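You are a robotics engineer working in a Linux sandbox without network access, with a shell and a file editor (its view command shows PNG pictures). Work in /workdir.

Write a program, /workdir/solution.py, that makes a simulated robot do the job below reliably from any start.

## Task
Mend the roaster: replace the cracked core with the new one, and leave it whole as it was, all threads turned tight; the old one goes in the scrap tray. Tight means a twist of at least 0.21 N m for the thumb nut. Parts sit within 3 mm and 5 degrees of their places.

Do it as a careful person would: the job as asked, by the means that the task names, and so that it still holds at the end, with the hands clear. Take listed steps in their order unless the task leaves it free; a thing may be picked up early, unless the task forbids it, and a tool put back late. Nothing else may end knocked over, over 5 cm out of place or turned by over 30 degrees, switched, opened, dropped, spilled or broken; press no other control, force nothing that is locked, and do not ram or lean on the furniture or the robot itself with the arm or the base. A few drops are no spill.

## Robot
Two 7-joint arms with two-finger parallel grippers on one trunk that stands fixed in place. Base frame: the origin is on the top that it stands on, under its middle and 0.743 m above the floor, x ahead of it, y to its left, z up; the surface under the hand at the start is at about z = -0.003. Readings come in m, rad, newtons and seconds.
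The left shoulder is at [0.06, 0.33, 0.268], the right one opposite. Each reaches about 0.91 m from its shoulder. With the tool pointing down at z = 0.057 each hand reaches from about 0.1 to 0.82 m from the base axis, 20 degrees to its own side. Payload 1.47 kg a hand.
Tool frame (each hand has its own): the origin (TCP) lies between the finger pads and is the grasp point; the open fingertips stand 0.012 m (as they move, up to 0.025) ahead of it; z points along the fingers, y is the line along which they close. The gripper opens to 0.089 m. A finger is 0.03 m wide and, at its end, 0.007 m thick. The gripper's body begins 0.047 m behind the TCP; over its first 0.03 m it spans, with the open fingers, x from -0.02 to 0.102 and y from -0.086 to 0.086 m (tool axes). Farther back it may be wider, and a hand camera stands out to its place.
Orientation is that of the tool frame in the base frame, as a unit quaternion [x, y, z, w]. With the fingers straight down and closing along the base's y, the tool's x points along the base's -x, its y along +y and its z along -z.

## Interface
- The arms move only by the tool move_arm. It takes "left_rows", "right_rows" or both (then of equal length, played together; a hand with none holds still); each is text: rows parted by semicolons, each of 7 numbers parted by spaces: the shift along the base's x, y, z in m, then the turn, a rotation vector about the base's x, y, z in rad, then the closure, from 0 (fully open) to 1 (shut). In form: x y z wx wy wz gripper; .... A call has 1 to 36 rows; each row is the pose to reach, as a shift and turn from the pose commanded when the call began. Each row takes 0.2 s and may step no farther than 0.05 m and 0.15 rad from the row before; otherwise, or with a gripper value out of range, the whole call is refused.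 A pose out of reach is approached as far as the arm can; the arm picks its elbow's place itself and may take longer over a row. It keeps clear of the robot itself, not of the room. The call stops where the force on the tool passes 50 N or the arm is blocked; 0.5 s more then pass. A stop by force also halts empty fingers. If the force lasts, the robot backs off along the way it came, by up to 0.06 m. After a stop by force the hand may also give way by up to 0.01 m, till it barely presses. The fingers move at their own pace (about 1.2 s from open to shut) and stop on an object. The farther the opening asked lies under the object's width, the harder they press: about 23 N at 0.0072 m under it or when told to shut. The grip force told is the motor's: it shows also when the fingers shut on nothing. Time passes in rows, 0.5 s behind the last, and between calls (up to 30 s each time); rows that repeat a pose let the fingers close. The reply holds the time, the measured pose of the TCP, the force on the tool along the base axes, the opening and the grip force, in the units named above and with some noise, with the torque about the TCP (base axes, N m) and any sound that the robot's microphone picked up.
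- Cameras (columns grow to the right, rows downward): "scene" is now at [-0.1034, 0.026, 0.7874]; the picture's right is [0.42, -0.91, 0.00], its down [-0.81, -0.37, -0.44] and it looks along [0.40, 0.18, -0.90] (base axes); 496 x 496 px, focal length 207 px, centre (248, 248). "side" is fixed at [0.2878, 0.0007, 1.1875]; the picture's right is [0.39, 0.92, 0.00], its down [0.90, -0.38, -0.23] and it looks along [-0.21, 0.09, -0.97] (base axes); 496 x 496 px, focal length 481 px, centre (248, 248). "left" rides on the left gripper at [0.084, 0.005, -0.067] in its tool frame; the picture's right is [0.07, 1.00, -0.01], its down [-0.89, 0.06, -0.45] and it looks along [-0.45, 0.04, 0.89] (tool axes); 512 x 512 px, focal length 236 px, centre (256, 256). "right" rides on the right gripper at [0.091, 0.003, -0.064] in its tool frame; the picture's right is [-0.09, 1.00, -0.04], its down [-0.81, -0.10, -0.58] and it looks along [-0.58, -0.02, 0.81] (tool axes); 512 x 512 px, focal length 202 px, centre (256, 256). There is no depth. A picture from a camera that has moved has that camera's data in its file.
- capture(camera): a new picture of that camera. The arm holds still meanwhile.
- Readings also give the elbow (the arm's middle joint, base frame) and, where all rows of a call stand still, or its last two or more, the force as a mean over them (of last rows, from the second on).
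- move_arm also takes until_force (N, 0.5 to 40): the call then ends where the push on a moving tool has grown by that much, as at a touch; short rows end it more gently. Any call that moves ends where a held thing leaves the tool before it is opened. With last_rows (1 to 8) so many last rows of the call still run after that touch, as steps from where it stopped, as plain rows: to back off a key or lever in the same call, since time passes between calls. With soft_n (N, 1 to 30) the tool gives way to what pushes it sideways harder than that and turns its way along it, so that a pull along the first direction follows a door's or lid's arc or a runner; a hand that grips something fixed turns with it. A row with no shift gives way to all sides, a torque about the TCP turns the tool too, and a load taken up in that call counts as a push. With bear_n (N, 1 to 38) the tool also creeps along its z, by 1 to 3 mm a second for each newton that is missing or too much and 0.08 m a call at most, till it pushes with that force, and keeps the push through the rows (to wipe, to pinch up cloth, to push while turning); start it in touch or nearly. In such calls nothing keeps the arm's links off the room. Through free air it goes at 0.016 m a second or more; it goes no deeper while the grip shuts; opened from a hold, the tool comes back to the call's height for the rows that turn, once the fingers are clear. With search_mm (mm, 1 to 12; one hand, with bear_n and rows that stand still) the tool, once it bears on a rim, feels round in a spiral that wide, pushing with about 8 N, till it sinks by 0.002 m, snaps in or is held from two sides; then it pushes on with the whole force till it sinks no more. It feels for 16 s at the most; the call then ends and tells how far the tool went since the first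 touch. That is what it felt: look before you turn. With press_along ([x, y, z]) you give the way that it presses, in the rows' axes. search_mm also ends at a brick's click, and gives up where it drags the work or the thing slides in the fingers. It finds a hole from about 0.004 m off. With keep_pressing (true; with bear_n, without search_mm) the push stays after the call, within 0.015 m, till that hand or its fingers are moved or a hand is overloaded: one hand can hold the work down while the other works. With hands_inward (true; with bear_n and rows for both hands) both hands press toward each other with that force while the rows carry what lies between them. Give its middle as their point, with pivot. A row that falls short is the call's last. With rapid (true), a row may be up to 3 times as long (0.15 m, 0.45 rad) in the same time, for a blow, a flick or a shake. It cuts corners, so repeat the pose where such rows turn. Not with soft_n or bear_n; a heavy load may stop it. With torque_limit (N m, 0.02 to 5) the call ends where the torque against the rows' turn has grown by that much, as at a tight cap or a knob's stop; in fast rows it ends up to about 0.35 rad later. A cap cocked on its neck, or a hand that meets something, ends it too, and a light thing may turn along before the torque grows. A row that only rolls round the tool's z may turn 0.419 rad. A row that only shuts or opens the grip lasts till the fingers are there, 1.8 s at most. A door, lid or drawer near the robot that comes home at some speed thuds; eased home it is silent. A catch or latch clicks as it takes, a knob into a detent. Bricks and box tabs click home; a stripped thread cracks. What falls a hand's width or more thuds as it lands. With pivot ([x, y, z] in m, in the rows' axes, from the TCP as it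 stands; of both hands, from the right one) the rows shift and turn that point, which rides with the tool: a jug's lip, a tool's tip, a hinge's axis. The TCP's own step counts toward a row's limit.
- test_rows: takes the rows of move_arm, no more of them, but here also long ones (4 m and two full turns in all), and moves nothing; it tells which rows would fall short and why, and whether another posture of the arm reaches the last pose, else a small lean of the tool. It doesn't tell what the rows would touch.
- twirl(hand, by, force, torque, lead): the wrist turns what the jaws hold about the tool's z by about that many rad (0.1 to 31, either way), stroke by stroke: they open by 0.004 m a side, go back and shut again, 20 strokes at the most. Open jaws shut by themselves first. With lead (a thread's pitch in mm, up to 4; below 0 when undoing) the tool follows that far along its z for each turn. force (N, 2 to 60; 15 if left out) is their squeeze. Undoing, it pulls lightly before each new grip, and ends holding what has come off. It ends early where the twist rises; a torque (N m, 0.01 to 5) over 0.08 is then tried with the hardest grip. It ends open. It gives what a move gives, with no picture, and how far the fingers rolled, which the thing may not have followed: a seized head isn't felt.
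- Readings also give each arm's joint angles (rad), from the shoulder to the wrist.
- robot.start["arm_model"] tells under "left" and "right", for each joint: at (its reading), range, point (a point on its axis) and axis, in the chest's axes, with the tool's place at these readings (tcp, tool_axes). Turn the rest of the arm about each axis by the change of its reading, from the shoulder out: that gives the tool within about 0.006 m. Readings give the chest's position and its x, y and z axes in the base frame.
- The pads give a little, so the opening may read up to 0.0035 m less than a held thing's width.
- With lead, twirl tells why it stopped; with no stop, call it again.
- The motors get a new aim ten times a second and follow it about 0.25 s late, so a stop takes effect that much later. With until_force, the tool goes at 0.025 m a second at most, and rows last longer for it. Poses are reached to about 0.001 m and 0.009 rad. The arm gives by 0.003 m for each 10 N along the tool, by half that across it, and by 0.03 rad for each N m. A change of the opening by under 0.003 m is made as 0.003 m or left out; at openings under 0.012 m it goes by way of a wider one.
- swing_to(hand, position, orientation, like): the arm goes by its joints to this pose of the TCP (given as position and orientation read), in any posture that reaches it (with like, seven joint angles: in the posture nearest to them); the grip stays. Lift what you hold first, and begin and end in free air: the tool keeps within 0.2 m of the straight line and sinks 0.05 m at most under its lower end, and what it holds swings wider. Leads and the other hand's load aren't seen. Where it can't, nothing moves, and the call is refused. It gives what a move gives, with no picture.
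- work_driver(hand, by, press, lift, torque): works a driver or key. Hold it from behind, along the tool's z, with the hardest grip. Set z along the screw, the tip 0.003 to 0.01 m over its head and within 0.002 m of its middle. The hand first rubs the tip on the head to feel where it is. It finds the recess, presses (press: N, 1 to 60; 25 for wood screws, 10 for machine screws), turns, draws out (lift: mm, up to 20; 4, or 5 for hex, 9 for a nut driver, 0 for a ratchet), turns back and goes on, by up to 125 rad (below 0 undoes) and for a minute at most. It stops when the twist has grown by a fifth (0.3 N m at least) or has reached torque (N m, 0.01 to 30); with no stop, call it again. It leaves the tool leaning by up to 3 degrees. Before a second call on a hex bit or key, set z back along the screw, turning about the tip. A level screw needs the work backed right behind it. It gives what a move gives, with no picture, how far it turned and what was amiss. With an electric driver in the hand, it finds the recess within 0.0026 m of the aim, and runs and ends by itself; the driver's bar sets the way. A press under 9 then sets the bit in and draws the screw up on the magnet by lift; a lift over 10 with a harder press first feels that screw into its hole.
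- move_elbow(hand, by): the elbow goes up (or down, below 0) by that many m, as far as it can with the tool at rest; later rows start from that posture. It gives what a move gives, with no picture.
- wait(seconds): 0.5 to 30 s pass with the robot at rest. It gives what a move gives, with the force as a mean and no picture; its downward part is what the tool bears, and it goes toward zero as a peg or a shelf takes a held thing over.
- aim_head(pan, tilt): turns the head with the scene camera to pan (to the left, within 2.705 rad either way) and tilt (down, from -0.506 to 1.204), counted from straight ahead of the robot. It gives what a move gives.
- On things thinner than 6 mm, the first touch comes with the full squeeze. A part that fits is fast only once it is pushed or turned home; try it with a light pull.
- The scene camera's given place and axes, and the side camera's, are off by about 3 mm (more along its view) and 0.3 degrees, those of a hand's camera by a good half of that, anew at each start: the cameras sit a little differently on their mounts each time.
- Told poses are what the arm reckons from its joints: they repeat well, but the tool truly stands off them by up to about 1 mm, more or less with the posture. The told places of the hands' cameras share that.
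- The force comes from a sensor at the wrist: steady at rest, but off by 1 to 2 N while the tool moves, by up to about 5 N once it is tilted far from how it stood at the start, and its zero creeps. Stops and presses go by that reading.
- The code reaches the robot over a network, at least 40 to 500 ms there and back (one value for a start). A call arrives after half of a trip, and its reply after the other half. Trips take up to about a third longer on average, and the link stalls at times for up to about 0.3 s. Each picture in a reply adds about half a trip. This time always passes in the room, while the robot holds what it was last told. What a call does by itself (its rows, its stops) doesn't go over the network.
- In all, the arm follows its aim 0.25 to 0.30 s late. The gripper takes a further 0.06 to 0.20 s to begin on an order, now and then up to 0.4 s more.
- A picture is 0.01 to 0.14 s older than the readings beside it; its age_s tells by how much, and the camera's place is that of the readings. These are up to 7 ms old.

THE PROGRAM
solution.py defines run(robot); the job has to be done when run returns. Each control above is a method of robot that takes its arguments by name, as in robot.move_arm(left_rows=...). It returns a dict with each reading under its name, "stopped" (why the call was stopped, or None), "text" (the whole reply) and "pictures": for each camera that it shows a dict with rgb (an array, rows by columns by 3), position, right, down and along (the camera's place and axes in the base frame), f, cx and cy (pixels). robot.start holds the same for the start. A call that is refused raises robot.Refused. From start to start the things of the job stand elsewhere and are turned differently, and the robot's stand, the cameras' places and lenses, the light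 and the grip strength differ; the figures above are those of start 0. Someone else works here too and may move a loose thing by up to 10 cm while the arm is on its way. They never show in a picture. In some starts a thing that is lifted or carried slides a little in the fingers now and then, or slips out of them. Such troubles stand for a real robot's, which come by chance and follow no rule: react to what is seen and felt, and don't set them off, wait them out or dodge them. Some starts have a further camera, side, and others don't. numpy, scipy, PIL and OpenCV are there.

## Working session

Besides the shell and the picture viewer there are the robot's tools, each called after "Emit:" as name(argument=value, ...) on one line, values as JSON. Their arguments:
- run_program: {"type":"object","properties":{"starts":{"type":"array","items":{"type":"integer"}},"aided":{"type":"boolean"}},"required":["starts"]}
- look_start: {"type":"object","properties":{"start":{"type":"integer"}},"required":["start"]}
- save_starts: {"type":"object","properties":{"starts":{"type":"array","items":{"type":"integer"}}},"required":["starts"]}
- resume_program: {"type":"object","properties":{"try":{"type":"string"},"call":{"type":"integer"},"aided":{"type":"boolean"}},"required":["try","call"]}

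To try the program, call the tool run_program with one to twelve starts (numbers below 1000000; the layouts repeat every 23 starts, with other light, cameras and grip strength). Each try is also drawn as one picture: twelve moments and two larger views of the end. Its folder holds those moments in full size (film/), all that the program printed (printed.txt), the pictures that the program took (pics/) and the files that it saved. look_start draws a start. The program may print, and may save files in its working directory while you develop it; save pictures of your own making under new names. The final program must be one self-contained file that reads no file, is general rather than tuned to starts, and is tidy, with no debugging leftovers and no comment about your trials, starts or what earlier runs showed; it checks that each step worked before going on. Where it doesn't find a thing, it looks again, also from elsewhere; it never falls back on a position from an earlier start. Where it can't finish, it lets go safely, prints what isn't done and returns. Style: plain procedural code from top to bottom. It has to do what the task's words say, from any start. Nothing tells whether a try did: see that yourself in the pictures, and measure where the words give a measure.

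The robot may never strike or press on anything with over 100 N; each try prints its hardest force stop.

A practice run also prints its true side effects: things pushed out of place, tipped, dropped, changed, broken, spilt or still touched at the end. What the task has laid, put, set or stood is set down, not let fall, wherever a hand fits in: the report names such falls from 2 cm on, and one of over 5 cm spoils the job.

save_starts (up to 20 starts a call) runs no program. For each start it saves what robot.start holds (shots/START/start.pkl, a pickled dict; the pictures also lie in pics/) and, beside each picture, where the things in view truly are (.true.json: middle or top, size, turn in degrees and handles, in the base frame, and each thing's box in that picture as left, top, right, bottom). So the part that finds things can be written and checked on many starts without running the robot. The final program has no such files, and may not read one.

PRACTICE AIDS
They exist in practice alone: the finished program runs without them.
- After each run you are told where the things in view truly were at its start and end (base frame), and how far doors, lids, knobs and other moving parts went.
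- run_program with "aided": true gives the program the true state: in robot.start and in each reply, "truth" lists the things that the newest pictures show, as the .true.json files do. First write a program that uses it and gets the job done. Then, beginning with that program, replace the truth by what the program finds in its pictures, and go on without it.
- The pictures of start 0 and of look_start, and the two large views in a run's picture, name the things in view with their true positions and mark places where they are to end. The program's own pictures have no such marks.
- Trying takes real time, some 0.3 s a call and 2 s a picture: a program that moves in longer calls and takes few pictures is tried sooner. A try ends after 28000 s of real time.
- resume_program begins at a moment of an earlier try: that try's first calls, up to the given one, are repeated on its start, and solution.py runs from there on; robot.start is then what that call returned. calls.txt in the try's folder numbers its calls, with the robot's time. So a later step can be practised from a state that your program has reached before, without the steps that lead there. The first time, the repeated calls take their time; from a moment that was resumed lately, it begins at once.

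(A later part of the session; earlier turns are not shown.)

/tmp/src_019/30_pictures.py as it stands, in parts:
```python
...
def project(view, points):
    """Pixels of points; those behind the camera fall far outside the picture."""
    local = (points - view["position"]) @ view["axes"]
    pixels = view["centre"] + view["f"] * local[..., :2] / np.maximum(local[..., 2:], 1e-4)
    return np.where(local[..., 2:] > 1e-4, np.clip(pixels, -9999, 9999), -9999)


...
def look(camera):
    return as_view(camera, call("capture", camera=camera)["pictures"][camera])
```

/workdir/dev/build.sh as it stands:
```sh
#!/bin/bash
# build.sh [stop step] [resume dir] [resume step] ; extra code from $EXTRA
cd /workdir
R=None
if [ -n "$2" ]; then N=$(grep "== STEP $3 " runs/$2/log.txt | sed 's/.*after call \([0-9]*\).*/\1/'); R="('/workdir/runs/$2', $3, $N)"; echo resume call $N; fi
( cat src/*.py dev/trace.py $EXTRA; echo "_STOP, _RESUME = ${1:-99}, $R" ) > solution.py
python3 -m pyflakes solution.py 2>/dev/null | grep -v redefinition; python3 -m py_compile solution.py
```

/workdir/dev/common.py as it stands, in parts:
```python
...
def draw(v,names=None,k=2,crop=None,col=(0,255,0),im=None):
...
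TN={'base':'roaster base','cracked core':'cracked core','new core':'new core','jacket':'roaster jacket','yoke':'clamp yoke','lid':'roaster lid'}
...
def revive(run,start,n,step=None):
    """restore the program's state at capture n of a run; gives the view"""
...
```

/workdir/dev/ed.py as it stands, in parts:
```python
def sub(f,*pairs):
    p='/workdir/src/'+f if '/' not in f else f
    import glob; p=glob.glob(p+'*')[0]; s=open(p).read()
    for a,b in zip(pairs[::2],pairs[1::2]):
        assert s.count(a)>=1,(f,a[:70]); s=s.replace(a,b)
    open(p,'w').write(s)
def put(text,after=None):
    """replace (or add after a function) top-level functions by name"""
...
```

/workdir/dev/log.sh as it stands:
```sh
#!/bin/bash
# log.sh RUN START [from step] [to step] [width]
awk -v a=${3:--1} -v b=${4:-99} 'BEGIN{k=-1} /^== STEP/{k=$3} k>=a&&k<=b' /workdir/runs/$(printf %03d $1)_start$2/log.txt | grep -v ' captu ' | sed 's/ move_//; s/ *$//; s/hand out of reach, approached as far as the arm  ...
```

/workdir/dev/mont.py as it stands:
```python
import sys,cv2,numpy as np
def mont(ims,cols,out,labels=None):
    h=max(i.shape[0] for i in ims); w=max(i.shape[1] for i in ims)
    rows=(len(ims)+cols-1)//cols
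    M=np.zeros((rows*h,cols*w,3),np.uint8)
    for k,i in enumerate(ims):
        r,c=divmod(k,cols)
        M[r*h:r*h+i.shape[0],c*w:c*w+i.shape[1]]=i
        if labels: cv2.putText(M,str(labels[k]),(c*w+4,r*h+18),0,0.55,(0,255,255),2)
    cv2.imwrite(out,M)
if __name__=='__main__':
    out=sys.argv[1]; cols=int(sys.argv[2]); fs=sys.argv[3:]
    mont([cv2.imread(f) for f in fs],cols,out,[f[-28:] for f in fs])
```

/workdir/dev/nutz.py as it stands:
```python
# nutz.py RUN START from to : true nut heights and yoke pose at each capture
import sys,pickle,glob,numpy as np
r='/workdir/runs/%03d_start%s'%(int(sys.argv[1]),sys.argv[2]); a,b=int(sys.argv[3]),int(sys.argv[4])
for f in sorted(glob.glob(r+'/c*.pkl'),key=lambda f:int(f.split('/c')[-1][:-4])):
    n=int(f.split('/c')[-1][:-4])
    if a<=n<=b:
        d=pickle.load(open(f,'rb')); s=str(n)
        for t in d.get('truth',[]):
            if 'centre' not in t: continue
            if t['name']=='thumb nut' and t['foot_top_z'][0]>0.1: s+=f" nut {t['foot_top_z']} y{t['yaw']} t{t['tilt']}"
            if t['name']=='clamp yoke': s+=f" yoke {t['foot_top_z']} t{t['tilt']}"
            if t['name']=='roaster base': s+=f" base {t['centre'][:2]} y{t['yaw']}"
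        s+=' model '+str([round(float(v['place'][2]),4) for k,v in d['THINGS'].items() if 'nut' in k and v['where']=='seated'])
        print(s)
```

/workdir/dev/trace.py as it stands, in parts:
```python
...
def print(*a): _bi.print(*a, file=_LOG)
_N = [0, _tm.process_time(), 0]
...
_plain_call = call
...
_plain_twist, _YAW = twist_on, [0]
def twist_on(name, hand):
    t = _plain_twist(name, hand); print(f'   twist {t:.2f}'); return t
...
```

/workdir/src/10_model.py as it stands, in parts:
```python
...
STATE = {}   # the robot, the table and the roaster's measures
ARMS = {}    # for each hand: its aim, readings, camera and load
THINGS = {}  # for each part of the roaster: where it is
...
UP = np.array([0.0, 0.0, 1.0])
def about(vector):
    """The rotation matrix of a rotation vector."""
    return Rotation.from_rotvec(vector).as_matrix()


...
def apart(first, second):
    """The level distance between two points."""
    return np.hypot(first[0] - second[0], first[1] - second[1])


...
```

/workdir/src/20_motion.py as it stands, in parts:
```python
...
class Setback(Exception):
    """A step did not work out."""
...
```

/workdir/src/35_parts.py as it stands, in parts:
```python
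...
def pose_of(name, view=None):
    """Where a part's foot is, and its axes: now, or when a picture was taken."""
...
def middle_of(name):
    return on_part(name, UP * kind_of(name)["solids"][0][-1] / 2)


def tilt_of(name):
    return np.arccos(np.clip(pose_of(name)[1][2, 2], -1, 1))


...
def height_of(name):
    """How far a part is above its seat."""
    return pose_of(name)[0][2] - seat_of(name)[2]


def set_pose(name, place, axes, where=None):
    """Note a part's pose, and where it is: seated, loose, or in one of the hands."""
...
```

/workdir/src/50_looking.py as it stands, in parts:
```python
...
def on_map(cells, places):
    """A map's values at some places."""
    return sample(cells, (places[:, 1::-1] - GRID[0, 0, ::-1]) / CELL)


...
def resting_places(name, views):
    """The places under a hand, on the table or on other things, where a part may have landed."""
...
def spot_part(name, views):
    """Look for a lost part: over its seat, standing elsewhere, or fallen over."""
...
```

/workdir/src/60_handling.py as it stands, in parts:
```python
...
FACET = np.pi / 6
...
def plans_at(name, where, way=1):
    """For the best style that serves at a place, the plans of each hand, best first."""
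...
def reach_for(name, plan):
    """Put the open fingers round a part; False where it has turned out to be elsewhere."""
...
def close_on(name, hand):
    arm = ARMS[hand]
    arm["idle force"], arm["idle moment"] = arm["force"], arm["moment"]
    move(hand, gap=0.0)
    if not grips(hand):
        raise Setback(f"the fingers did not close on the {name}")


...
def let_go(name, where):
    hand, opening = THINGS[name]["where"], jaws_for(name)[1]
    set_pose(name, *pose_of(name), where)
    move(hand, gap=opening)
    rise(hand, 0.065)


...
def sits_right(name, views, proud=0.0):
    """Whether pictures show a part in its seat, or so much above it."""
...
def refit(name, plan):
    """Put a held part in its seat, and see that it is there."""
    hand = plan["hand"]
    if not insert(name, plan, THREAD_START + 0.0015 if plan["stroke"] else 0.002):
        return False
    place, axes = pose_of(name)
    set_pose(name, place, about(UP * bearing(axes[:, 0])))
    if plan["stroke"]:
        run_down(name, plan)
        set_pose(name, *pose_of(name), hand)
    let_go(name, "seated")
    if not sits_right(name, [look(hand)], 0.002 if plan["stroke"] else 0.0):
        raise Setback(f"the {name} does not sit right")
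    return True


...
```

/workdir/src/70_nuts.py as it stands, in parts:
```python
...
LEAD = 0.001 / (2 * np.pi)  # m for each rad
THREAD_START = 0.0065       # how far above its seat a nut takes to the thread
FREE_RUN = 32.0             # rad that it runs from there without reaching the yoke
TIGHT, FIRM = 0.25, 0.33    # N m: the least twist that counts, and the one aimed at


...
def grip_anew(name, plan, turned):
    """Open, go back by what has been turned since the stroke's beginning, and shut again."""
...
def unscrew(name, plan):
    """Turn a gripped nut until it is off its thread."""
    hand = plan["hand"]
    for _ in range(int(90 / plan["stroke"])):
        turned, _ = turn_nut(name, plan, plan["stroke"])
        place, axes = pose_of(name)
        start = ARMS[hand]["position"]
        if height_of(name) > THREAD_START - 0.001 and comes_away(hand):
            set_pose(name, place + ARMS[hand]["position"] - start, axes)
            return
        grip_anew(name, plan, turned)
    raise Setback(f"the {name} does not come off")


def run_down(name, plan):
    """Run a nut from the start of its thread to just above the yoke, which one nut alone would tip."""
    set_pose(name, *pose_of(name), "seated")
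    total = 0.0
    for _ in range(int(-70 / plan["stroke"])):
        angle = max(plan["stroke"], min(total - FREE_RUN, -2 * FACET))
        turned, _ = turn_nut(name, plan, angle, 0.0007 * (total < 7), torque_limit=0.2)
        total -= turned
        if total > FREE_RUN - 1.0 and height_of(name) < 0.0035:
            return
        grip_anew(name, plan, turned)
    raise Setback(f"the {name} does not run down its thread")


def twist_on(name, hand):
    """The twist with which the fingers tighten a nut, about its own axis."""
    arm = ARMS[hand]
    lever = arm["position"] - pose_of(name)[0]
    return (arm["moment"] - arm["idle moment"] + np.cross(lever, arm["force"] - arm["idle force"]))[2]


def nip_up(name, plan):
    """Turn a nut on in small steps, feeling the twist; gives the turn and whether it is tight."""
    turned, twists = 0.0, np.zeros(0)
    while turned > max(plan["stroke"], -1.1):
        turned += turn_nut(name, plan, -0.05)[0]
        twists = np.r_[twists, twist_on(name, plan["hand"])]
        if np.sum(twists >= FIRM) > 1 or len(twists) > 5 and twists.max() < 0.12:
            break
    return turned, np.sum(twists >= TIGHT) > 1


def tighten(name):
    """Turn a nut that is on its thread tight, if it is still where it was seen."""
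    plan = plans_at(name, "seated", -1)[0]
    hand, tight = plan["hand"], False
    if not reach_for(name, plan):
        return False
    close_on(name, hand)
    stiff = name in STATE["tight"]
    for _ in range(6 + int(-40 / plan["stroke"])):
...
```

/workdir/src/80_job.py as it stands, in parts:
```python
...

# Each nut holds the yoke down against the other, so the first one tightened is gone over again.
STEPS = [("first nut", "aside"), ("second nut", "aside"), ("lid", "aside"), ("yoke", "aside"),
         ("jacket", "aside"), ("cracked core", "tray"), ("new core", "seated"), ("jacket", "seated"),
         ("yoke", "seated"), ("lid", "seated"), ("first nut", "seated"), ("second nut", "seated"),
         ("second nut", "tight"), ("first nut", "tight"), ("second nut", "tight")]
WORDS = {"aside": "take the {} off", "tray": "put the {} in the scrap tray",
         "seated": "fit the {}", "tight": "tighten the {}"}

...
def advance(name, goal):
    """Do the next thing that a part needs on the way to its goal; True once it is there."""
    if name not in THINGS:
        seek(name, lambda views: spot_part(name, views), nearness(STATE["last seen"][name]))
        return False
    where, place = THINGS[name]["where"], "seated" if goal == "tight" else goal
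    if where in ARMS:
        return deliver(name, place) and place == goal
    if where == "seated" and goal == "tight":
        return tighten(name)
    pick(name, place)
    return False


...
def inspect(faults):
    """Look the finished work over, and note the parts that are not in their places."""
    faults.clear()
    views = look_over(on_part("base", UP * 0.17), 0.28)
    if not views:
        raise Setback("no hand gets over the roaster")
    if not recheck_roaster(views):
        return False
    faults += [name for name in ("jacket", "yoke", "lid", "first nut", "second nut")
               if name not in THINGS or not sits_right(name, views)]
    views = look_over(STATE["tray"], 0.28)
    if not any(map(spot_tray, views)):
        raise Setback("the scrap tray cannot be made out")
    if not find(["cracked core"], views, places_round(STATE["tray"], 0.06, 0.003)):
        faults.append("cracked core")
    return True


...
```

```bash
cd /workdir && cat dev/ed.py && cat > /tmp/e.py <<'E'
exec(open('/workdir/dev/ed.py').read())
sub('70','''THREAD_START = 0.0065       # how far above its seat a nut takes to the thread
FREE_RUN = 32.0             # rad that it runs from there without reaching the yoke
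TIGHT, FIRM = 0.25, 0.33    # N m: the least twist that counts, and the one aimed at
''','''THREAD_START = 0.0069       # how far above its seat a nut takes to the thread
FREE_RUN = 37.0             # rad that it runs from there without reaching the yoke
TWISTS = {"snug": (0.17, 0.17), "tight": (0.25, 0.33)}  # N m: the least that counts, and the aim
''',
'height_of(name) > THREAD_START - 0.001 and','height_of(name) > THREAD_START - 0.0015 and')
put('''def run_down(name, plan):
    """Run a nut from the start of its thread to just above the yoke."""
    set_pose(name, *pose_of(name), "seated")
    total, run, stops = 0.0, FREE_RUN * STATE["scale"], 0
    for _ in range(int(-70 / plan["stroke"])):
        angle = max(plan["stroke"], min(total - run, -2 * FACET))
        turned, stopped = turn_nut(name, plan, angle, 0.0007 * (total < 7), torque_limit=0.2)
        total, stops = total - turned, (stops + 1) * stopped
        if (total > run - 1.0 or stops > 2) and height_of(name) < 0.003:
            return
        grip_anew(name, plan, turned)
    raise Setback(f"the {name} does not run down its thread")


def nip_up(name, plan, least, aim):
    """Turn a nut on in small steps, feeling the twist; gives the turn and whether the twist is enough."""
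    turned, twists = 0.0, np.zeros(0)
    while turned > max(plan["stroke"], -1.1):
        turned += turn_nut(name, plan, -0.05)[0]
        twists = np.r_[twists, twist_on(name, plan["hand"])]
        if np.sum(twists >= aim) > 1 or len(twists) > 5 and twists.max() < 0.12:
            break
    return turned, np.sum(twists >= least) > 1


def tighten(name, goal):
    """Turn a nut that is on its thread tight; or till it bears on the yoke, and a little back."""
    plan = plans_at(name, "seated", -1)[0]
    hand, enough = plan["hand"], False
    if not reach_for(name, plan):
        return False
    close_on(name, hand)
    stiff = name in STATE["tight"]
    for _ in range(6 + int(-40 / plan["stroke"])):
        if stiff:
            (turned, enough), stiff = nip_up(name, plan, *TWISTS[goal]), False
        else:
            turned, stiff = turn_nut(name, plan, plan["stroke"], torque_limit=0.16)
            stiff = stiff or height_of(name) < -0.0005
        if enough:
            break
        grip_anew(name, plan, turned)
    if enough and goal == "snug":
        grip_anew(name, {**plan, "axes": about(-UP * EASING) @ plan["axes"]}, turned + EASING)
        turn_nut(name, plan, EASING)
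    set_pose(name, *pose_of(name), hand)
    let_go(name, "seated")
    if not (sits_right(name, [look(hand)]) and enough):
        raise Setback(f"the {name} does not come {goal} on the yoke")
    if goal == "tight":
        STATE["tight"].add(name)
    return True
''')
sub('70','''TWISTS =''','''EASING = 2 * FACET          # rad back from snug that let the yoke lie level
TWISTS =''')
sub('60','THREAD_START + 0.0015 if','STATE["scale"] * THREAD_START + 0.0013 if')
sub('80','''# Each nut holds the yoke down against the other, so the first one tightened is gone over again.
''','''# One nut alone would tip the yoke, so they are brought home by turns.
''','''         ("second nut", "tight"), ("first nut", "tight"), ("second nut", "tight")]''',
'''         ("second nut", "snug"), ("first nut", "tight"), ("second nut", "tight"), ("first nut", "tight")]''',
'''"tight": "tighten the {}"''','''"snug": "run the {} home", "tight": "tighten the {}"''',
'''"seated" if goal == "tight" else goal''','''"seated" if goal in TWISTS else goal''',
'''goal == "tight":
        return tighten(name)''','''goal in TWISTS:
        return tighten(name, goal)''',
'''("jacket", "yoke", "lid", "first nut", "second nut")''','''("yoke", "lid", "first nut", "second nut")''')
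E
python3 /tmp/e.py; cat > dev/x_nip.py <<'E'
_tn, _TOT = turn_nut, {}
def _peek(name, hand):
    r = _plain_call('capture', camera=hand); _N[0] += 1
    t = min([x for x in r['truth'] if x['name'] == 'thumb nut' and 'centre' in x], key=lambda x: apart(x['centre'], ARMS[hand]['position']))
    return t, [x['foot_top_z'] for x in r['truth'] if x['name'] == 'clamp yoke']
def turn_nut(name, plan, angle, press=0.0, **o):
    hand = plan['hand']
    if name not in _TOT: _TOT[name] = [1800, _peek(name, hand)[0]['yaw']]
    T = _TOT[name]
    n = int(abs(angle) / 0.3) + 1 if T[0] > 2390 and angle < 0 else 1
    total = 0.0
    for i in range(n):
        turned, stop = _tn(name, plan, angle / n, press / n, **o); total += turned
        t, y = _peek(name, hand); d = -np.degrees(turned); d += (T[1] - t['yaw'] - d + 180) % 360 - 180; T[:] = T[0] + d, t['yaw']
        print('  XX', name[0], int(T[0]), y[0][1], round(_plain_twist(name, hand), 2))
        stop = stop or n > 1 and _plain_twist(name, hand) > 0.1
        if stop: break
    return total, stop
E
EXTRA=dev/x_nip.py dev/build.sh 99 024_start3 12
```

```text
def sub(f,*pairs):
    p='/workdir/src/'+f if '/' not in f else f
    import glob; p=glob.glob(p+'*')[0]; s=open(p).read()
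    for a,b in zip(pairs[::2],pairs[1::2]):
        assert s.count(a)>=1,(f,a[:70]); s=s.replace(a,b)
    open(p,'w').write(s)
def put(text,after=None):
    """replace (or add after a function) top-level functions by name"""
    import re,glob
    for body in re.split(r'\n\n\n(?=def )',text.strip('\n')):
        name=re.match(r'def (\w+)',body)[1]
        for key,keep in ((name,False),(after,True)):
            hit=[(p,m) for p in glob.glob('/workdir/src/*.py') for m in [re.search(r'^def %s\(.*?(?=\n\n\n\S|\n*\Z)'%key,open(p).read(),re.S|re.M)] if m]
            if hit:
                p,m=hit[0]; s=m.string; open(p,'w').write(s[:m.start()]+(m[0]+'\n\n\n')*keep+body+s[m.end():]); break
        else: raise KeyError(name)
        after=name
def drop(name):
    import re,glob
    for p in glob.glob('/workdir/src/*.py'):
        s=open(p).read(); t=re.sub(r'\n\n\ndef %s\(.*?(?=\n\n\n\S|\n*\Z)'%name,'',s,count=1,flags=re.S)
        if t!=s: open(p,'w').write(t); return
    raise KeyError(name)
resume call 469
```

Emit:
resume_program(try="024_start3", call=469, aided=true)

```text
start 3: the program ran to its end; ended at 1141 s after 278 calls; force stops 0; side effects: none; picture: runs/027_start3/film.png
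truly, at the start (base frame, m): roaster base middle [0.187, -0.129, 0.091], turned -65.0 degrees; new core middle [0.052, 0.123, 0.061], turned -75.0 degrees; roaster jacket middle [0.193, -0.127, 0.111], turned -65.0 degrees; clamp yoke middle [0.193, -0.127, 0.167], turned -65.0 degrees; roaster lid middle [0.193, -0.127, 0.205], turned -65.0 degrees; thumb nut middle [0.16, -0.059, 0.181], turned -65.0 degrees; thumb nut middle [0.225, -0.194, 0.181], turned -65.0 degrees; scrap tray top [0.157, -0.508, 0.001], turned -80.0 degrees; leaflet middle [0.451, -0.252, 0.122], turned -97.0 degrees; scrap tray middle [0.157, -0.508, 0.011], turned -80.0 degrees
truly, at the end (base frame, m): roaster base middle [0.187, -0.129, 0.091], turned -65.0 degrees; roaster jacket middle [0.194, -0.127, 0.111], turned -64.0 degrees; clamp yoke middle [0.193, -0.127, 0.167], turned -64.0 degrees; roaster lid middle [0.194, -0.128, 0.205], turned -126.0 degrees; thumb nut middle [0.16, -0.059, 0.181], turned -75.0 degrees; thumb nut middle [0.225, -0.194, 0.181], turned -91.0 degrees; cracked core middle [0.175, -0.509, 0.064], turned 174.0 degrees; scrap tray middle [0.157, -0.508, 0.011], turned -80.0 degrees; wire basket middle [0.492, 0.238, 0.061], turned -105.0 degrees
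```

```bash
cd /workdir && grep "XX\|Setback\|==\|one" runs/027_start3/log.txt | sed 's/  XX . //; s/ 0\.17/ y/g; s/ 0\./ ./' | tr '\n' ';' | sed 's/== /\n/g'; tail -25 runs/027_start3/log.txt | cut -c1-130
```

```text
STEP 12 second nut snug after call 469 t 0 scale 1.0320 table -0.0030;2100 y3 .0;2402 y3 .01;2405 y3 .02;2408 y3 .04;2411 y3 .04;2414 y3 .04;2417 y3 .03;2420 y3 .05;2436 y3 -0.02;2453 y3 .04;2470 y3 .04;2486 y3 .04;2503 y3 .03;2520 y3 .03;2536 y3 .04;2553 y3 .03;2570 y3 .04;2586 y3 .03;2603 y3 .03;2619 y3 .03;2636 y3 .05;2652 y3 .03;2669 y3 .03;2686 y3 .03;2703 y3 .03;2719 y3 .02;2722 y3 .02;2725 y3 .02;2728 y3 .02;2731 y3 .03;2734 y3 .03;2736 y3 .03;2753 y3 .03;2770 y3 .02;2787 y3 .01;2803 y3 .04;2820 y3 .02;2836 y3 .02;2853 y3 .01;2870 y3 .02;2886 y3 .02;2903 y3 .04;2920 y4 .03;2936 y4 .02;2953 y5 .04;2969 y5 .11;2972 y5 .09;2975 y5 .13;2978 y5 .14;2981 y5 .15;2983 y5 .16;2986 y5 .18;2989 y5 y;2929 y4 .0;
STEP 13 first nut tight after call 617 t 995.3 scale 1.0320 table -0.0030;2100 y4 .03;2400 y3 .05;2416 y3 .04;2433 y3 .04;2450 y3 .06;2467 y3 .07;2483 y3 .07;2500 y3 .06;2516 y3 .05;2533 y3 .06;2540 y3 .07;2552 y3 -0.22;2552 y3 .2;2552 y3 y;2553 y3 .14;2553 y3 .07;2553 y3 .11;2556 y3 .06;2558 y3 .31;2561 y3 .33;2563 y3 .28;2566 y3 .34;
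STEP 14 second nut tight after call 684 t 1067.7 scale 1.0320 table -0.0030;2922 y3 -0.37;2922 y3 y;2922 y3 .19;2922 y3 y;2923 y3 .4;2923 y3 .36;
STEP 15 first nut tight after call 710 t 1095.5 scale 1.0320 table -0.0030;2568 y3 .14;2571 y3 .3;2574 y3 .22;2576 y3 .2;2579 y3 .33;2582 y3 .27;2584 y3 .39;  plan left None room .025;  plan right None room .025;Not done [];
END t 1141.0;#736 1121.7 captu l   
#737 1123.7 move_ l [0.1437,-0.0777,0.2798] y-0.00 F[0.9,0.6,0.3] Mz0.0 g0.038/0   
#738 1123.7 captu l   
   fit base+ seated 0.63 d[-0.4,0.1,0.2] true [0.187, -0.129] -65.0 z0.8
   fit base+ seated 0.61 d[0.1,0.1,0.] true [0.187, -0.129] -65.0 z0.8
   fit yoke seated 0.78 d[-0.2,-0.1,0.2] err[0.1,-0.7,0.8] tilt 0/0.0
   fit base+ seated 0.62 d[-0.1,-0.,-0.2] true [0.187, -0.129] -65.0 z0.6
   fit lid seated 0.83 d[0.3,0.2,0.8] err[-0.3,-0.1,1.] tilt 0/0.0
   fit base+ seated 0.79 d[0.,-0.,0.1] true [0.187, -0.129] -65.0 z0.7
   fit first nut seated 0.90 d[-0.1,-0.3,-0.7] err[-0.4,-1.,0.4] tilt 0/0.0
   fit base+ seated 0.80 d[0.,0.,-0.] true [0.187, -0.129] -65.0 z0.7
   fit second nut seated 0.88 d[0.2,-0.3,0.5] err[0.1,-0.3,-0.] tilt 0/0.0
  plan right None room 0.025
#739 1127.2 swing l [0.4375,0.083,0.3531] y0.76 F[1.,0.5,0.] Mz0.0 g0.038/0 q[0.94,-0.1,-0.34,1.78,-0.03,1.45,1.36] dq0.03   
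#740 1130.0 swing r [-0.1125,-0.2128,0.4642] y1.85 F[0.,0.,0.1] Mz0.0 g0.0365/0 q[1.61,-0.88,0.36,1.94,0.31,2.03,0.13] dq0.04   
#741 1132.6 swing r [0.2427,-0.3095,0.4247] y0.84 F[0.,0.1,0.5] Mz0.0 g0.0365/0 q[0.86,-0.98,-0.28,2.14,-0.25,1.95,-0.23] dq0.01  
#742 1134.2 swing r [0.2114,-0.5223,0.2797] y0.79 F[0.1,-0.3,0.2] Mz-0.01 g0.0365/0 q[0.52,-1.41,-0.7,2.47,-0.74,1.92,-0.71] dq0.0
#743 1134.2 captu r   
#744 1137.0 move_ r [0.1409,-0.4523,0.2799] y0.79 F[0.2,-0.5,0.2] Mz0.0 g0.0365/0   
#745 1137.0 captu r   
   find cracked core True [0.1751,-0.5077,0.0019] err[0.1,1.3,0.9] tilt 0/0.0
Not done []
#746 1139.7 move_ l [0.4349,0.0819,0.4231] y0.76 F[0.8,0.3,0.3] Mz-0.01 g0.038/0   
#747 1141.0 move_ r [0.1416,-0.4524,0.3507] y0.79 F[-0.1,-0.2,0.1] Mz-0.02 g0.0365/0   
== END t 1141.0
```

```bash
cd /workdir && python3 dev/nutz.py 27 3 360 860 | sed 's/base.*yoke//' | cut -c1-130; sed -n '430,472p' runs/024_start3/calls.txt | cut -c1-100 | head -20; dev/log.sh 24 3 11 11 150 | head -40
```

```text
471  [0.162, 0.173] t0 nut [0.176, 0.192] y-32.0 t0 nut [0.175, 0.191] y-27.0 t0 model [0.1758, 0.175]
473  [0.162, 0.173] t0 nut [0.176, 0.192] y-32.0 t0 nut [0.175, 0.191] y-27.0 t0 model [0.1754, 0.1747]
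482  [0.162, 0.173] t0 nut [0.175, 0.191] y28.0 t0 nut [0.175, 0.191] y-27.0 t0 model [0.1755, 0.174]
488  [0.162, 0.173] t0 nut [0.174, 0.19] y86.0 t0 nut [0.175, 0.191] y-27.0 t0 model [0.1755, 0.1735]
504  [0.162, 0.173] t0 nut [0.174, 0.19] y68.0 t0 nut [0.175, 0.191] y-27.0 t0 model [0.1755, 0.1734]
544  [0.162, 0.173] t0 nut [0.173, 0.189] y129.0 t0 nut [0.175, 0.191] y-27.0 t0 model [0.1755, 0.173]
560  [0.162, 0.173] t0 nut [0.173, 0.189] y112.0 t0 nut [0.175, 0.191] y-27.0 t0 model [0.1755, 0.1729]
592  [0.161, 0.175] t1 nut [0.172, 0.189] y-121.0 t0 nut [0.175, 0.191] y-27.0 t0 model [0.1755, 0.1724]
610  [0.161, 0.175] t1 nut [0.172, 0.189] y-141.0 t0 nut [0.175, 0.191] y-27.0 t0 model [0.1755, 0.1723]
617  [0.161, 0.174] t0 nut [0.172, 0.189] y-81.0 t0 nut [0.175, 0.191] y-27.0 t0 model [0.1755, 0.1729]
619  [0.161, 0.174] t0 nut [0.172, 0.189] y-81.0 t0 nut [0.175, 0.191] y-27.0 t0 model [0.1755, 0.1732]
621  [0.161, 0.174] t0 nut [0.172, 0.189] y-81.0 t0 nut [0.175, 0.191] y-27.0 t0 model [0.175, 0.1727]
630  [0.161, 0.174] t0 nut [0.172, 0.189] y-81.0 t0 nut [0.174, 0.19] y33.0 t0 model [0.1743, 0.1728]
636  [0.161, 0.173] t0 nut [0.172, 0.189] y-81.0 t0 nut [0.173, 0.189] y93.0 t0 model [0.1738, 0.1728]
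660  [0.161, 0.173] t0 nut [0.172, 0.189] y-81.0 t0 nut [0.173, 0.189] y-59.0 t0 model [0.1734, 0.1728]
684  [0.161, 0.173] t0 nut [0.172, 0.189] y-81.0 t0 nut [0.173, 0.189] y-73.0 t0 model [0.1734, 0.1728]
686  [0.161, 0.173] t0 nut [0.172, 0.189] y-81.0 t0 nut [0.173, 0.189] y-73.0 t0 model [0.1733, 0.1721]
688  [0.161, 0.173] t0 nut [0.172, 0.189] y-81.0 t0 nut [0.173, 0.189] y-73.0 t0 model [0.1737, 0.1725]
696  [0.161, 0.173] t0 nut [0.173, 0.189] y-74.0 t0 nut [0.173, 0.189] y-73.0 t0 model [0.174, 0.1729]
710  [0.161, 0.173] t0 nut [0.173, 0.189] y-75.0 t0 nut [0.173, 0.189] y-73.0 t0 model [0.174, 0.1725]
712  [0.161, 0.173] t0 nut [0.173, 0.189] y-75.0 t0 nut [0.173, 0.189] y-73.0 t0 model [0.1742, 0.1727]
714  [0.161, 0.173] t0 nut [0.173, 0.189] y-75.0 t0 nut [0.173, 0.189] y-73.0 t0 model [0.1739, 0.1725]
734  [0.161, 0.173] t0 nut [0.173, 0.189] y-75.0 t0 nut [0.173, 0.189] y-91.0 t0 model [0.1741, 0.1727]
736  [0.161, 0.173] t0 nut [0.173, 0.189] y-75.0 t0 nut [0.173, 0.189] y-91.0 t0 model [0.1741, 0.1724]
738  [0.161, 0.173] t0 nut [0.173, 0.189] y-75.0 t0 nut [0.173, 0.189] y-91.0 t0 model [0.1741, 0.1724]
743  [0.161, 0.173] t0 nut [0.173, 0.189] y-75.0 t0 nut [0.173, 0.189] y-91.0 t0 model [0.1733, 0.173]
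745  [0.161, 0.173] t0 nut [0.173, 0.189] y-75.0 t0 nut [0.173, 0.189] y-91.0 t0 model [0.1733, 0.173]
430 780.0 s swing_to
431 780.2 s capture
432 781.6 s move_arm
433 783.6 s move_arm
434 783.9 s capture
435 785.3 s move_arm
436 786.9 s move_arm
437 788.0 s move_arm
438 790.5 s move_arm
439 792.0 s move_arm
440 795.4 s move_arm
441 796.9 s move_arm
442 800.4 s move_arm
443 800.7 s capture
444 802.0 s move_arm
445 803.6 s move_arm
446 807.0 s move_arm
447 808.3 s move_arm
448 811.7 s move_arm
449 812.0 s capture
== STEP 11 second nut seated after call 417 t 755.5 scale 1.0320 table -0.0030
  plan left loose room 0.025 lean 0.00 stroke 5.2 [-0.005,-0.155,-0.003]
#418 758.7 swing r [-0.1994,-0.6315,0.3997] y2.88 F[-0.4,-0.1,0.9] Mz0.01 g0.0365/0 q[2.41,-0.76,0.98,1.75,0.63,1.83,0.53] dq0.01
#419 760.6 swing l [-0.0049,-0.1554,0.1949] y2.35 F[0.4,0.6,0.2] Mz0.01 g0.038/0 q[0.55,0.28,1.25,2.01,-0.31,1.06,-1.99] dq0.01
#420 761.9 swing l [-0.004,-0.155,0.1152] y2.36 F[0.5,0.5,0.5] Mz0.02 g0.038/0 q[0.69,0.43,1.08,2.1,-0.5,0.89,-1.87] dq0.00
   fit second nut loose 0.96 d[0.9,-0.3,-0.1] err[0.3,-0.3,-0.1] tilt 0/0.0
#422 763.6 l [-0.004,-0.1548,0.0522] y2.35 F[0.4,0.5,0.1] Mz0.02 g0.038/0
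   fit second nut loose 0.89 d[-0.1,-0.1,0.5] err[0.2,-0.3,0.3] tilt 0/0.0
#424 765.2 l [-0.0038,-0.1562,0.0528] y2.36 F[0.6,0.6,0.2] Mz0.01 g0.038/0
#425 767.4 l [-0.0039,-0.1551,0.0253] y2.36 F[0.6,0.6,0.3] Mz0.01 g0.038/0 until=3.0
#426 769.1 l [-0.0038,-0.1551,0.0254] y2.36 F[0.7,0.6,0.4] Mz0.01 g0.0274/28
#427 770.3 l [-0.0039,-0.1552,0.0313] y2.36 F[0.5,0.5,-0.3] Mz0.01 g0.0274/27 err[0.3,-1.3,0.2]t0/0.0 until=9.0
#428 772.2 l [-0.0039,-0.1551,0.115] y2.36 F[0.6,0.4,-0.4] Mz0.0 g0.0274/28 err[0.2,-0.1,-0.1]t0/0.2
  plan left seated room 0.025 lean 0.00 stroke -5.2 [0.161,-0.06,0.174]
#429 773.9 swing l [-0.0029,-0.1546,0.3053] y2.35 F[0.5,0.7,-0.3] Mz0.01 g0.0274/28 q[0.35,0.19,1.46,1.78,-0.19,1.34,-2.08] dq0.01 err[0.2,-0.7,0.2]t0
#430 780.0 swing l [0.1613,-0.0602,0.2618] y1.18 F[0.5,0.4,-0.4] Mz0.02 g0.0274/28 q[0.96,-0.26,0.32,2.2,0.09,1.19,2.41] dq0.08 err[-0.8,-0.5,-0.3]t0/
   fit second nut left 0.86 d[0.2,-0.2,0.] err[-0.6,-0.6,-0.2] tilt 0/0.2
   fit base+ seated 0.74 d[-0.4,-0.5,0.7] true [0.187, -0.13] -65.0 z1.3
   fit second rod seated 0.66 d[-0.1,0.4,0.]
#432 781.6 l [0.1604,-0.0602,0.2616] y1.18 F[0.4,0.5,-0.3] Mz0.01 g0.0274/28 err[-0.5,-0.6,0.6]t0/0.2
#433 783.6 l [0.1604,-0.06,0.2349] y1.18 F[0.6,0.5,-0.2] Mz0.02 g0.0274/28 err[-0.5,-1.4,-0.1]t0/0.2 until=3.0
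   fit second nut left 0.93 d[-0.1,0.,-0.4] err[-0.5,-1.4,-0.6] tilt 0/0.2
   fit base+ seated 0.71 d[-0.1,0.1,0.1] true [0.187, -0.13] -65.0 z1.4
   fit second rod seated 0.59 d[0.,0.,0.]
#435 785.3 l [0.1604,-0.0599,0.2351] y1.18 F[0.6,0.6,-0.3] Mz0.02 g0.0274/28 err[-0.5,-1.3,-0.4]t0/0.2
#436 786.9 l [0.1603,-0.0595,0.2173] y1.18 F[0.5,0.7,-0.6] Mz0.02 g0.0274/28 err[-0.6,-0.9,-0.2]t0/0.2 until=3.0
#437 788.0 l [0.1605,-0.0596,0.2175] y1.18 F[0.6,0.8,-0.5] Mz0.02 g0.0274/27 err[-0.4,-1.,0.]t0/0.2
#438 790.5 l [0.1603,-0.0594,0.2079] y1.18 F[0.7,0.6,0.4] Mz-0.02 g0.0274/28 err[-0.6,-0.7,-0.6]t0/0.1 until=3.0 TOUCH
#439 792.0 l [0.1603,-0.0594,0.2079] y1.18 F[0.6,0.4,0.5] Mz-0.02 g0.0274/28 err[-0.6,-0.8,-0.6]t0/0.2 until=3.0 TOUCH
#440 795.4 l [0.1608,-0.0595,0.207] y2.23 F[0.,0.,0.3] Mz0.01 g0.0274/28 torqu=0.2
#441 796.9 l [0.1608,-0.0594,0.2065] y2.23 F[0.6,0.5,0.2] Mz0.02 g0.0361/0
#442 800.4 l [0.1601,-0.0601,0.2073] y1.17 F[0.7,0.7,0.3] Mz0.01 g0.0361/0
   fit second nut seated 0.92 d[0.1,-0.2,0.9] err[-0.5,-1.,0.5] tilt 0/0.0
#444 802.0 l [0.1602,-0.06,0.2072] y1.17 F[0.6,0.6,0.2] Mz0.01 g0.0361/0
#445 803.6 l [0.1603,-0.06,0.2083] y1.17 F[0.8,0.6,0.3] Mz0.02 g0.0274/28
#446 807.0 l [0.1607,-0.0597,0.2073] y2.22 F[2.9,0.7,2.5] Mz0.03 g0.0274/28 torqu=0.2
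#447 808.3 l [0.1607,-0.0598,0.2062] y2.22 F[1.2,0.7,0.9] Mz0.0 g0.0365/0
#448 811.7 l [0.1605,-0.0597,0.2069] y1.17 F[0.6,0.5,0.1] Mz0.0 g0.0365/0
   fit second nut seated 0.92 d[-0.,0.1,-0.3] err[-0.6,-1.,0.4] tilt 0/0.0
#450 813.6 l [0.1604,-0.0597,0.207] y1.17 F[-0.,0.9,0.5] Mz0.01 g0.0274/28
```

```bash
cd /workdir && (cat dev/x_nip.py; echo 'STEPS[12:] = [("first nut", "snug"), ("second nut", "tight"), ("first nut", "tight"), ("second nut", "tight")]') > dev/x_bare.py; EXTRA=dev/x_bare.py dev/build.sh 15 024_start3 12
```

```text
resume call 469
```

Emit:
resume_program(try="024_start3", call=469, aided=true)

```text
start 3: the program ran to its end; ended at 1113 s after 265 calls; force stops 0; side effects: none; picture: runs/028_start3/film.png
truly, at the start (base frame, m): roaster base middle [0.187, -0.129, 0.091], turned -65.0 degrees; new core middle [0.052, 0.123, 0.061], turned -75.0 degrees; roaster jacket middle [0.193, -0.127, 0.111], turned -65.0 degrees; clamp yoke middle [0.193, -0.127, 0.167], turned -65.0 degrees; roaster lid middle [0.193, -0.127, 0.205], turned -65.0 degrees; thumb nut middle [0.16, -0.059, 0.181], turned -65.0 degrees; thumb nut middle [0.225, -0.194, 0.181], turned -65.0 degrees; scrap tray top [0.157, -0.508, 0.001], turned -80.0 degrees; leaflet middle [0.451, -0.252, 0.122], turned -97.0 degrees; scrap tray middle [0.157, -0.508, 0.011], turned -80.0 degrees
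truly, at the end (base frame, m): roaster base middle [0.187, -0.129, 0.091], turned -65.0 degrees; roaster jacket middle [0.194, -0.127, 0.111], turned -65.0 degrees; clamp yoke middle [0.194, -0.127, 0.167], turned -65.0 degrees; roaster lid middle [0.194, -0.127, 0.205], turned -126.0 degrees; thumb nut middle [0.161, -0.058, 0.181], turned -20.0 degrees; thumb nut middle [0.225, -0.194, 0.181], turned -142.0 degrees; cracked core middle [0.175, -0.509, 0.064], turned 174.0 degrees; scrap tray top [0.157, -0.508, 0.001], turned -80.0 degrees; leaflet middle [0.451, -0.252, 0.122], turned -97.0 degrees; scrap tray middle [0.157, -0.508, 0.011], turned -80.0 degrees
```

```bash
cd /workdir && grep "XX\|Setback\|==" runs/028_start3/log.txt | sed 's/  XX . //; s/ 0\.17\([0-9]\) / y\1 /g; s/ 0\./ ./' | tr '\n' ';' | sed 's/== /\n/g'
```

```text
STEP 12 first nut snug after call 469 t 0 scale 1.0320 table -0.0030;2100 y3 .01;2400 y3 .03;2417 y3 -0.01;2434 y3 .02;2450 y3 .04;2467 y3 .03;2484 y3 .03;2500 y3 .04;2517 y3 .04;2534 y3 .03;2550 y3 .03;2567 y3 .04;2584 y3 .05;2600 y3 .04;2617 y4 .04;2634 y4 .03;2650 y5 .08;2667 y6 -0.04;2669 y6 .1;2672 y6 .1;2675 y6 .12;2678 y6 .12;2680 y6 .14;2681 y6 .14;2683 y6 .15;2684 y6 .12;2684 y6 .09;2685 y6 .06;2685 y6 .1;2687 y6 .14;2688 y6 .18;2691 y6 .23;2631 y4 .0;
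STEP 13 second nut tight after call 562 t 949.4 scale 1.0320 table -0.0030;2101 y4 .03;2402 y4 .03;2404 y4 .03;2407 y4 .03;2410 y4 -0.0;2413 y4 .02;2416 y4 .03;2419 y4 .02;2435 y4 -0.02;2452 y4 .01;2469 y4 .02;2485 y4 .02;2502 y4 .02;2519 y4 .03;2535 y4 .02;2552 y4 .01;2568 y4 .03;2585 y4 .02;2602 y4 .02;2618 y3 .02;2635 y3 .02;2651 y3 .03;2668 y3 .03;2685 y3 .03;2701 y3 .03;2718 y3 .05;2720 y3 .04;2723 y3 .04;2726 y3 .04;2729 y3 .06;2732 y3 .04;2735 y3 .05;2752 y3 .04;2768 y3 .06;2785 y3 .07;2802 y3 .07;2819 y3 .07;2835 y3 .05;2850 y3 -0.19;2852 y3 .19;2854 y3 .2;2857 y3 .31;2860 y3 .3;2863 y3 .27;2865 y3 .36;2866 y3 .26;2866 y3 .24;2866 y3 .22;2866 y3 .09;2866 y3 .13;2866 y3 .11;2866 y3 .12;2866 y3 .25;2867 y3 .26;2868 y3 .39;
STEP 14 first nut tight after call 708 t 1084.8 scale 1.0320 table -0.0030;2632 y3 -0.34;2632 y3 .18;2632 y3 .31;2633 y3 .45;2635 y3 .2;2635 y3 .34;
STEP 15 second nut tight after call 734 t 1112.8 scale 1.0320 table -0.0030;
```

```bash
cd /workdir && cat dev/views.py; sed -n '/^def fit(/,/^def move_model/p' src/36_fitting.py; awk '/^#66[0-9] /,/^#720 /' runs/019_start13/log.txt | grep -v swing | cut -c1-150 | head -70
```

```text
# views.py COLS run:start:call ...
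exec(open('/workdir/dev/common.py').read())
cols=int(sys.argv[1]); ims=[];lab=[]
for a in sys.argv[2:]:
    r,s,n=map(int,a.split(':')); v=revive(r,s,n); im=draw(v,k=2)
    ims.append(cv2.resize(im,(min(1560//cols,780),)*2,interpolation=cv2.INTER_AREA)); lab.append(a)
mont(ims,cols,'/workdir/pics/m.png',lab)
def fit(names, views, spread, frame=np.eye(3), pivot=None, least=0.5):
    """Correct the poses of parts, as one, by pictures.

    Gives the share of their outline that was seen; under the least share they
    are left as they were.
    """
    outlines = [(view, np.vstack([outline(name, view) for name in names])) for view in views]
    outlines = [(view, rows) for view, rows in outlines if len(rows) >= 15]
    if not outlines:
        return 0.0
    share, change, carried = settle(outlines, spread, frame, pose_of(names[0])[0] if pivot is None else pivot)
    if share >= least:
        for name in names:
            place, axes = pose_of(name)
            set_pose(name, carried(place), about(frame @ change[3:6]) @ axes)
        STATE["scale"] *= 1 + change[6]
    return share


def calibrate(view):
    """Correct a hand camera's place by where it shows the wide open fingers."""
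    arm = ARMS[view["camera"]]
    rows = np.vstack([FINGER_EDGES, FINGER_EDGES * [1, -1, 1, 1, -1, 1]])
    rows = np.c_[view["tcp"] + rows[:, :3] @ view["tool"].T, rows[:, 3:] @ view["tool"].T]
    share, change, _ = settle([(view, rows)], [0.0022] * 3 + [0] * 4, view["tool"], view["tcp"])
    if share > 0.68:
        arm["mounts"].append(arm["mount"] - change[:3])
        view["position"] += view["tool"] @ (np.median(arm["mounts"], axis=0) - arm["mount"])
        arm["mount"] = np.median(arm["mounts"], axis=0)


def is_round(names):
    return not {"base", "yoke"} & set(names)


def level_spread(names, shift, turn=0.04, rise=0.0, growth=0.0):
    return [shift, shift, rise, 0, 0, 0 if is_round(names) else turn, growth]


def free_spread(name, shift, turn):
    return [shift, shift, shift, turn, turn, 0 if is_round([name]) else turn, 0]


def shown(name, views):
    """The largest share of a part's edges that one of the pictures should show."""
    return max(len(outline(name, view)) for view in views) / len(np.vstack(kind_of(name)["edges"]))


def move_model(names, place, axes):
#660 1065.5 move_ l [0.2449,0.0256,0.0221] y1.57 F[0.1,-0.,0.1] Mz-0.01 g0.038/0   
#661 1067.2 move_ l [0.2449,0.0258,0.0873] y1.57 F[0.1,0.1,0.] Mz-0.01 g0.038/0   
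#662 1067.2 captu l   
   fit second nut loose 0.87 d[-0.3,0.4,-0.2] err[-0.3,0.1,0.9] tilt 0/0.0
  plan left loose room 0.025 lean 0.00 stroke 2.1 [0.245,0.025,-0.004]
#664 1069.7 captu l   
   fit second nut loose 0.90 d[0.1,0.,-0.1] err[-0.3,0.1,0.8] tilt 0/0.0
#665 1071.5 move_ l [0.2446,0.0252,0.0511] y1.57 F[0.,0.4,-0.1] Mz0.0 g0.038/0   
#666 1071.5 captu l   
   fit second nut loose 0.86 d[0.,-0.2,-0.6] err[-0.2,-0.1,0.2] tilt 0/0.0
#667 1073.2 move_ l [0.2445,0.0252,0.0513] y1.57 F[0.3,-0.1,0.2] Mz-0.01 g0.038/0   
#668 1075.6 move_ l [0.2453,0.0247,0.0216] y1.57 F[0.2,0.1,0.2] Mz-0.01 g0.038/0 until=3.0  
#669 1077.1 move_ l [0.2453,0.0247,0.0217] y1.57 F[0.2,-0.1,0.1] Mz-0.01 g0.0276/21   
#670 1078.4 move_ l [0.2451,0.0249,0.0276] y1.57 F[0.1,0.1,-0.6] Mz-0.01 g0.0276/21 err[-0.9,0.1,1.1]t0/0.0 until=9.0  
#671 1080.0 move_ l [0.2446,0.025,0.0987] y1.57 F[-0.1,0.2,-0.3] Mz-0.01 g0.0/16 err[-20.4,6.2,83.2]t89/0.1  stopped in row 5 (left hand): the held th
Setback: the left arm was stopped in row 5 (left hand): the held thing left the tool; the commanded pose is now the measured one.
== LOST second nut [0.245,0.025,0.072] [([0.2, -0.09, 0.183], 0), ([0.265, 0.019, 0.009], 89)]
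#672 1081.2 move_ l [0.2447,0.0247,0.099] y1.57 F[0.2,0.1,-0.1] Mz-0.01 g0.014/0   
  plan left None room 0.025
#674 1082.9 captu l   
#675 1084.9 move_ l [0.2056,0.0719,0.2699] y1.18 F[0.3,0.2,-0.2] Mz-0.01 g0.014/0   
#676 1084.9 captu l   
   find second nut False  
   fallen second nut False  
  plan left None room 0.025
#678 1091.1 captu l   
#679 1093.0 move_ l [0.1993,0.2319,0.2696] y0.39 F[0.4,0.,-0.1] Mz-0.01 g0.014/0   
#680 1093.0 captu l   
   find second nut False  
   fallen second nut False  
  plan right None room 0.025
#683 1101.0 captu r   
#684 1103.1 move_ r [0.1655,-0.0686,0.2702] y-0.78 F[-0.4,0.1,0.6] Mz0.0 g0.0439/0   
#685 1103.1 captu r   
   find second nut False  
   fallen second nut False  
  plan right None room 0.025
Setback: the left arm was stopped (left hand): the arm was blocked; the commanded pose is now the measured one.
  plan right None room 0.025
#688 1118.2 captu r   
#689 1121.0 move_ r [0.2892,-0.0045,0.2695] y-1.57 F[-0.5,0.,0.4] Mz0.01 g0.0439/0   {'the left forearm leant on something, up to 18 N': ''}
#690 1121.0 captu r   
   find second nut False  
   fallen second nut False  
  plan right None room 0.025
#695 1137.0 captu r   
#696 1139.0 move_ r [0.2154,0.1545,0.2695] y1.57 F[-0.3,-0.2,0.2] Mz-0.01 g0.0439/0   
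#697 1139.0 captu r   
   find second nut False  
   fallen second nut False  
  plan right None room 0.025
#699 1144.8 captu r   
#700 1146.9 move_ r [0.1298,-0.0932,0.2697] y1.18 F[0.4,-0.1,0.3] Mz0.0 g0.0439/0   
#701 1146.9 captu r   
   find second nut False  
   fallen second nut False  
  plan right None room 0.025
#706 1160.5 captu r   
#707 1162.6 move_ r [0.0802,0.0791,0.2701] y3.14 F[-0.4,-0.1,0.2] Mz0.0 g0.0439/0   
#708 1162.6 captu r   
   find second nut False  
   fallen second nut False  
  plan right None room 0.024
#710 1168.3 captu r   
#711 1170.4 move_ r [0.2753,-0.0453,0.2701] y3.14 F[-0.2,-0.2,0.6] Mz-0.01 g0.0439/0   
#712 1170.4 captu r   
   find second nut False  
   fallen second nut False  
  plan right None room 0.025
#714 1180.2 captu r   
```

```bash
cd /workdir && cat > dev/t_fall.py <<'E'
exec(open('/workdir/dev/common.py').read())
r,s,name=int(sys.argv[1]),int(sys.argv[2]),sys.argv[3]; ims=[];lab=[]
for pair in sys.argv[4:]:
    vs=[revive(r,s,int(n)) for n in pair.split(',')]
    ts=[t for v in vs for t in v['truth'] if t['name']==('thumb nut' if 'nut' in name else TN[name]) and t['tilt']>20]
    t=ts[0]; c=np.array(t['centre']); print(pair,c,t['tilt'],t['yaw'],t['foot_top_z'])
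    THINGS.pop(name,None)
    P=resting_places(name,vs); print(' places',len(P),'nearest',apart(P.T,c).min(),'clutter',on_map(STATE['clutter'],c[None]))
    t0=time.time(); ok=spot_part(name,vs); print(' spot',ok,time.time()-t0, ok and (middle_of(name)-c, tilt_of(name)))
    for v in vs:
        im=draw(v,k=4); u=np.clip((project(v,c[None])[0]*4).astype(int),190,2048-190); ims.append(im[u[1]-190:u[1]+190,u[0]-190:u[0]+190]); lab.append(pair)
mont(ims,4,'/workdir/pics/m.png',lab)
E
python3 dev/t_fall.py 19 13 "second nut" 674,676 678,680 688,690 710,712 2>&1 | tail -20
```

```text
674,676 [0.265 0.019 0.009] 90 77.0 [-0.011, 0.028]
 places 4449 nearest 0.0009192388155426591 clutter [0.1013]
 spot False 4.047865629196167 False
678,680 [0.265 0.019 0.009] 90 77.0 [-0.011, 0.028]
 places 4281 nearest 0.0010307764064046328 clutter [0.1013]
 spot False 3.806382417678833 False
688,690 [0.265 0.019 0.009] 90 77.0 [-0.011, 0.028]
 places 5079 nearest 0.0008845903006477339 clutter [0.1013]
 spot False 4.073401212692261 False
710,712 [0.265 0.019 0.009] 90 77.0 [-0.011, 0.028]
 places 5075 nearest 0.0013729530217746425 clutter [0.1013]
 spot False 3.8338403701782227 False
```

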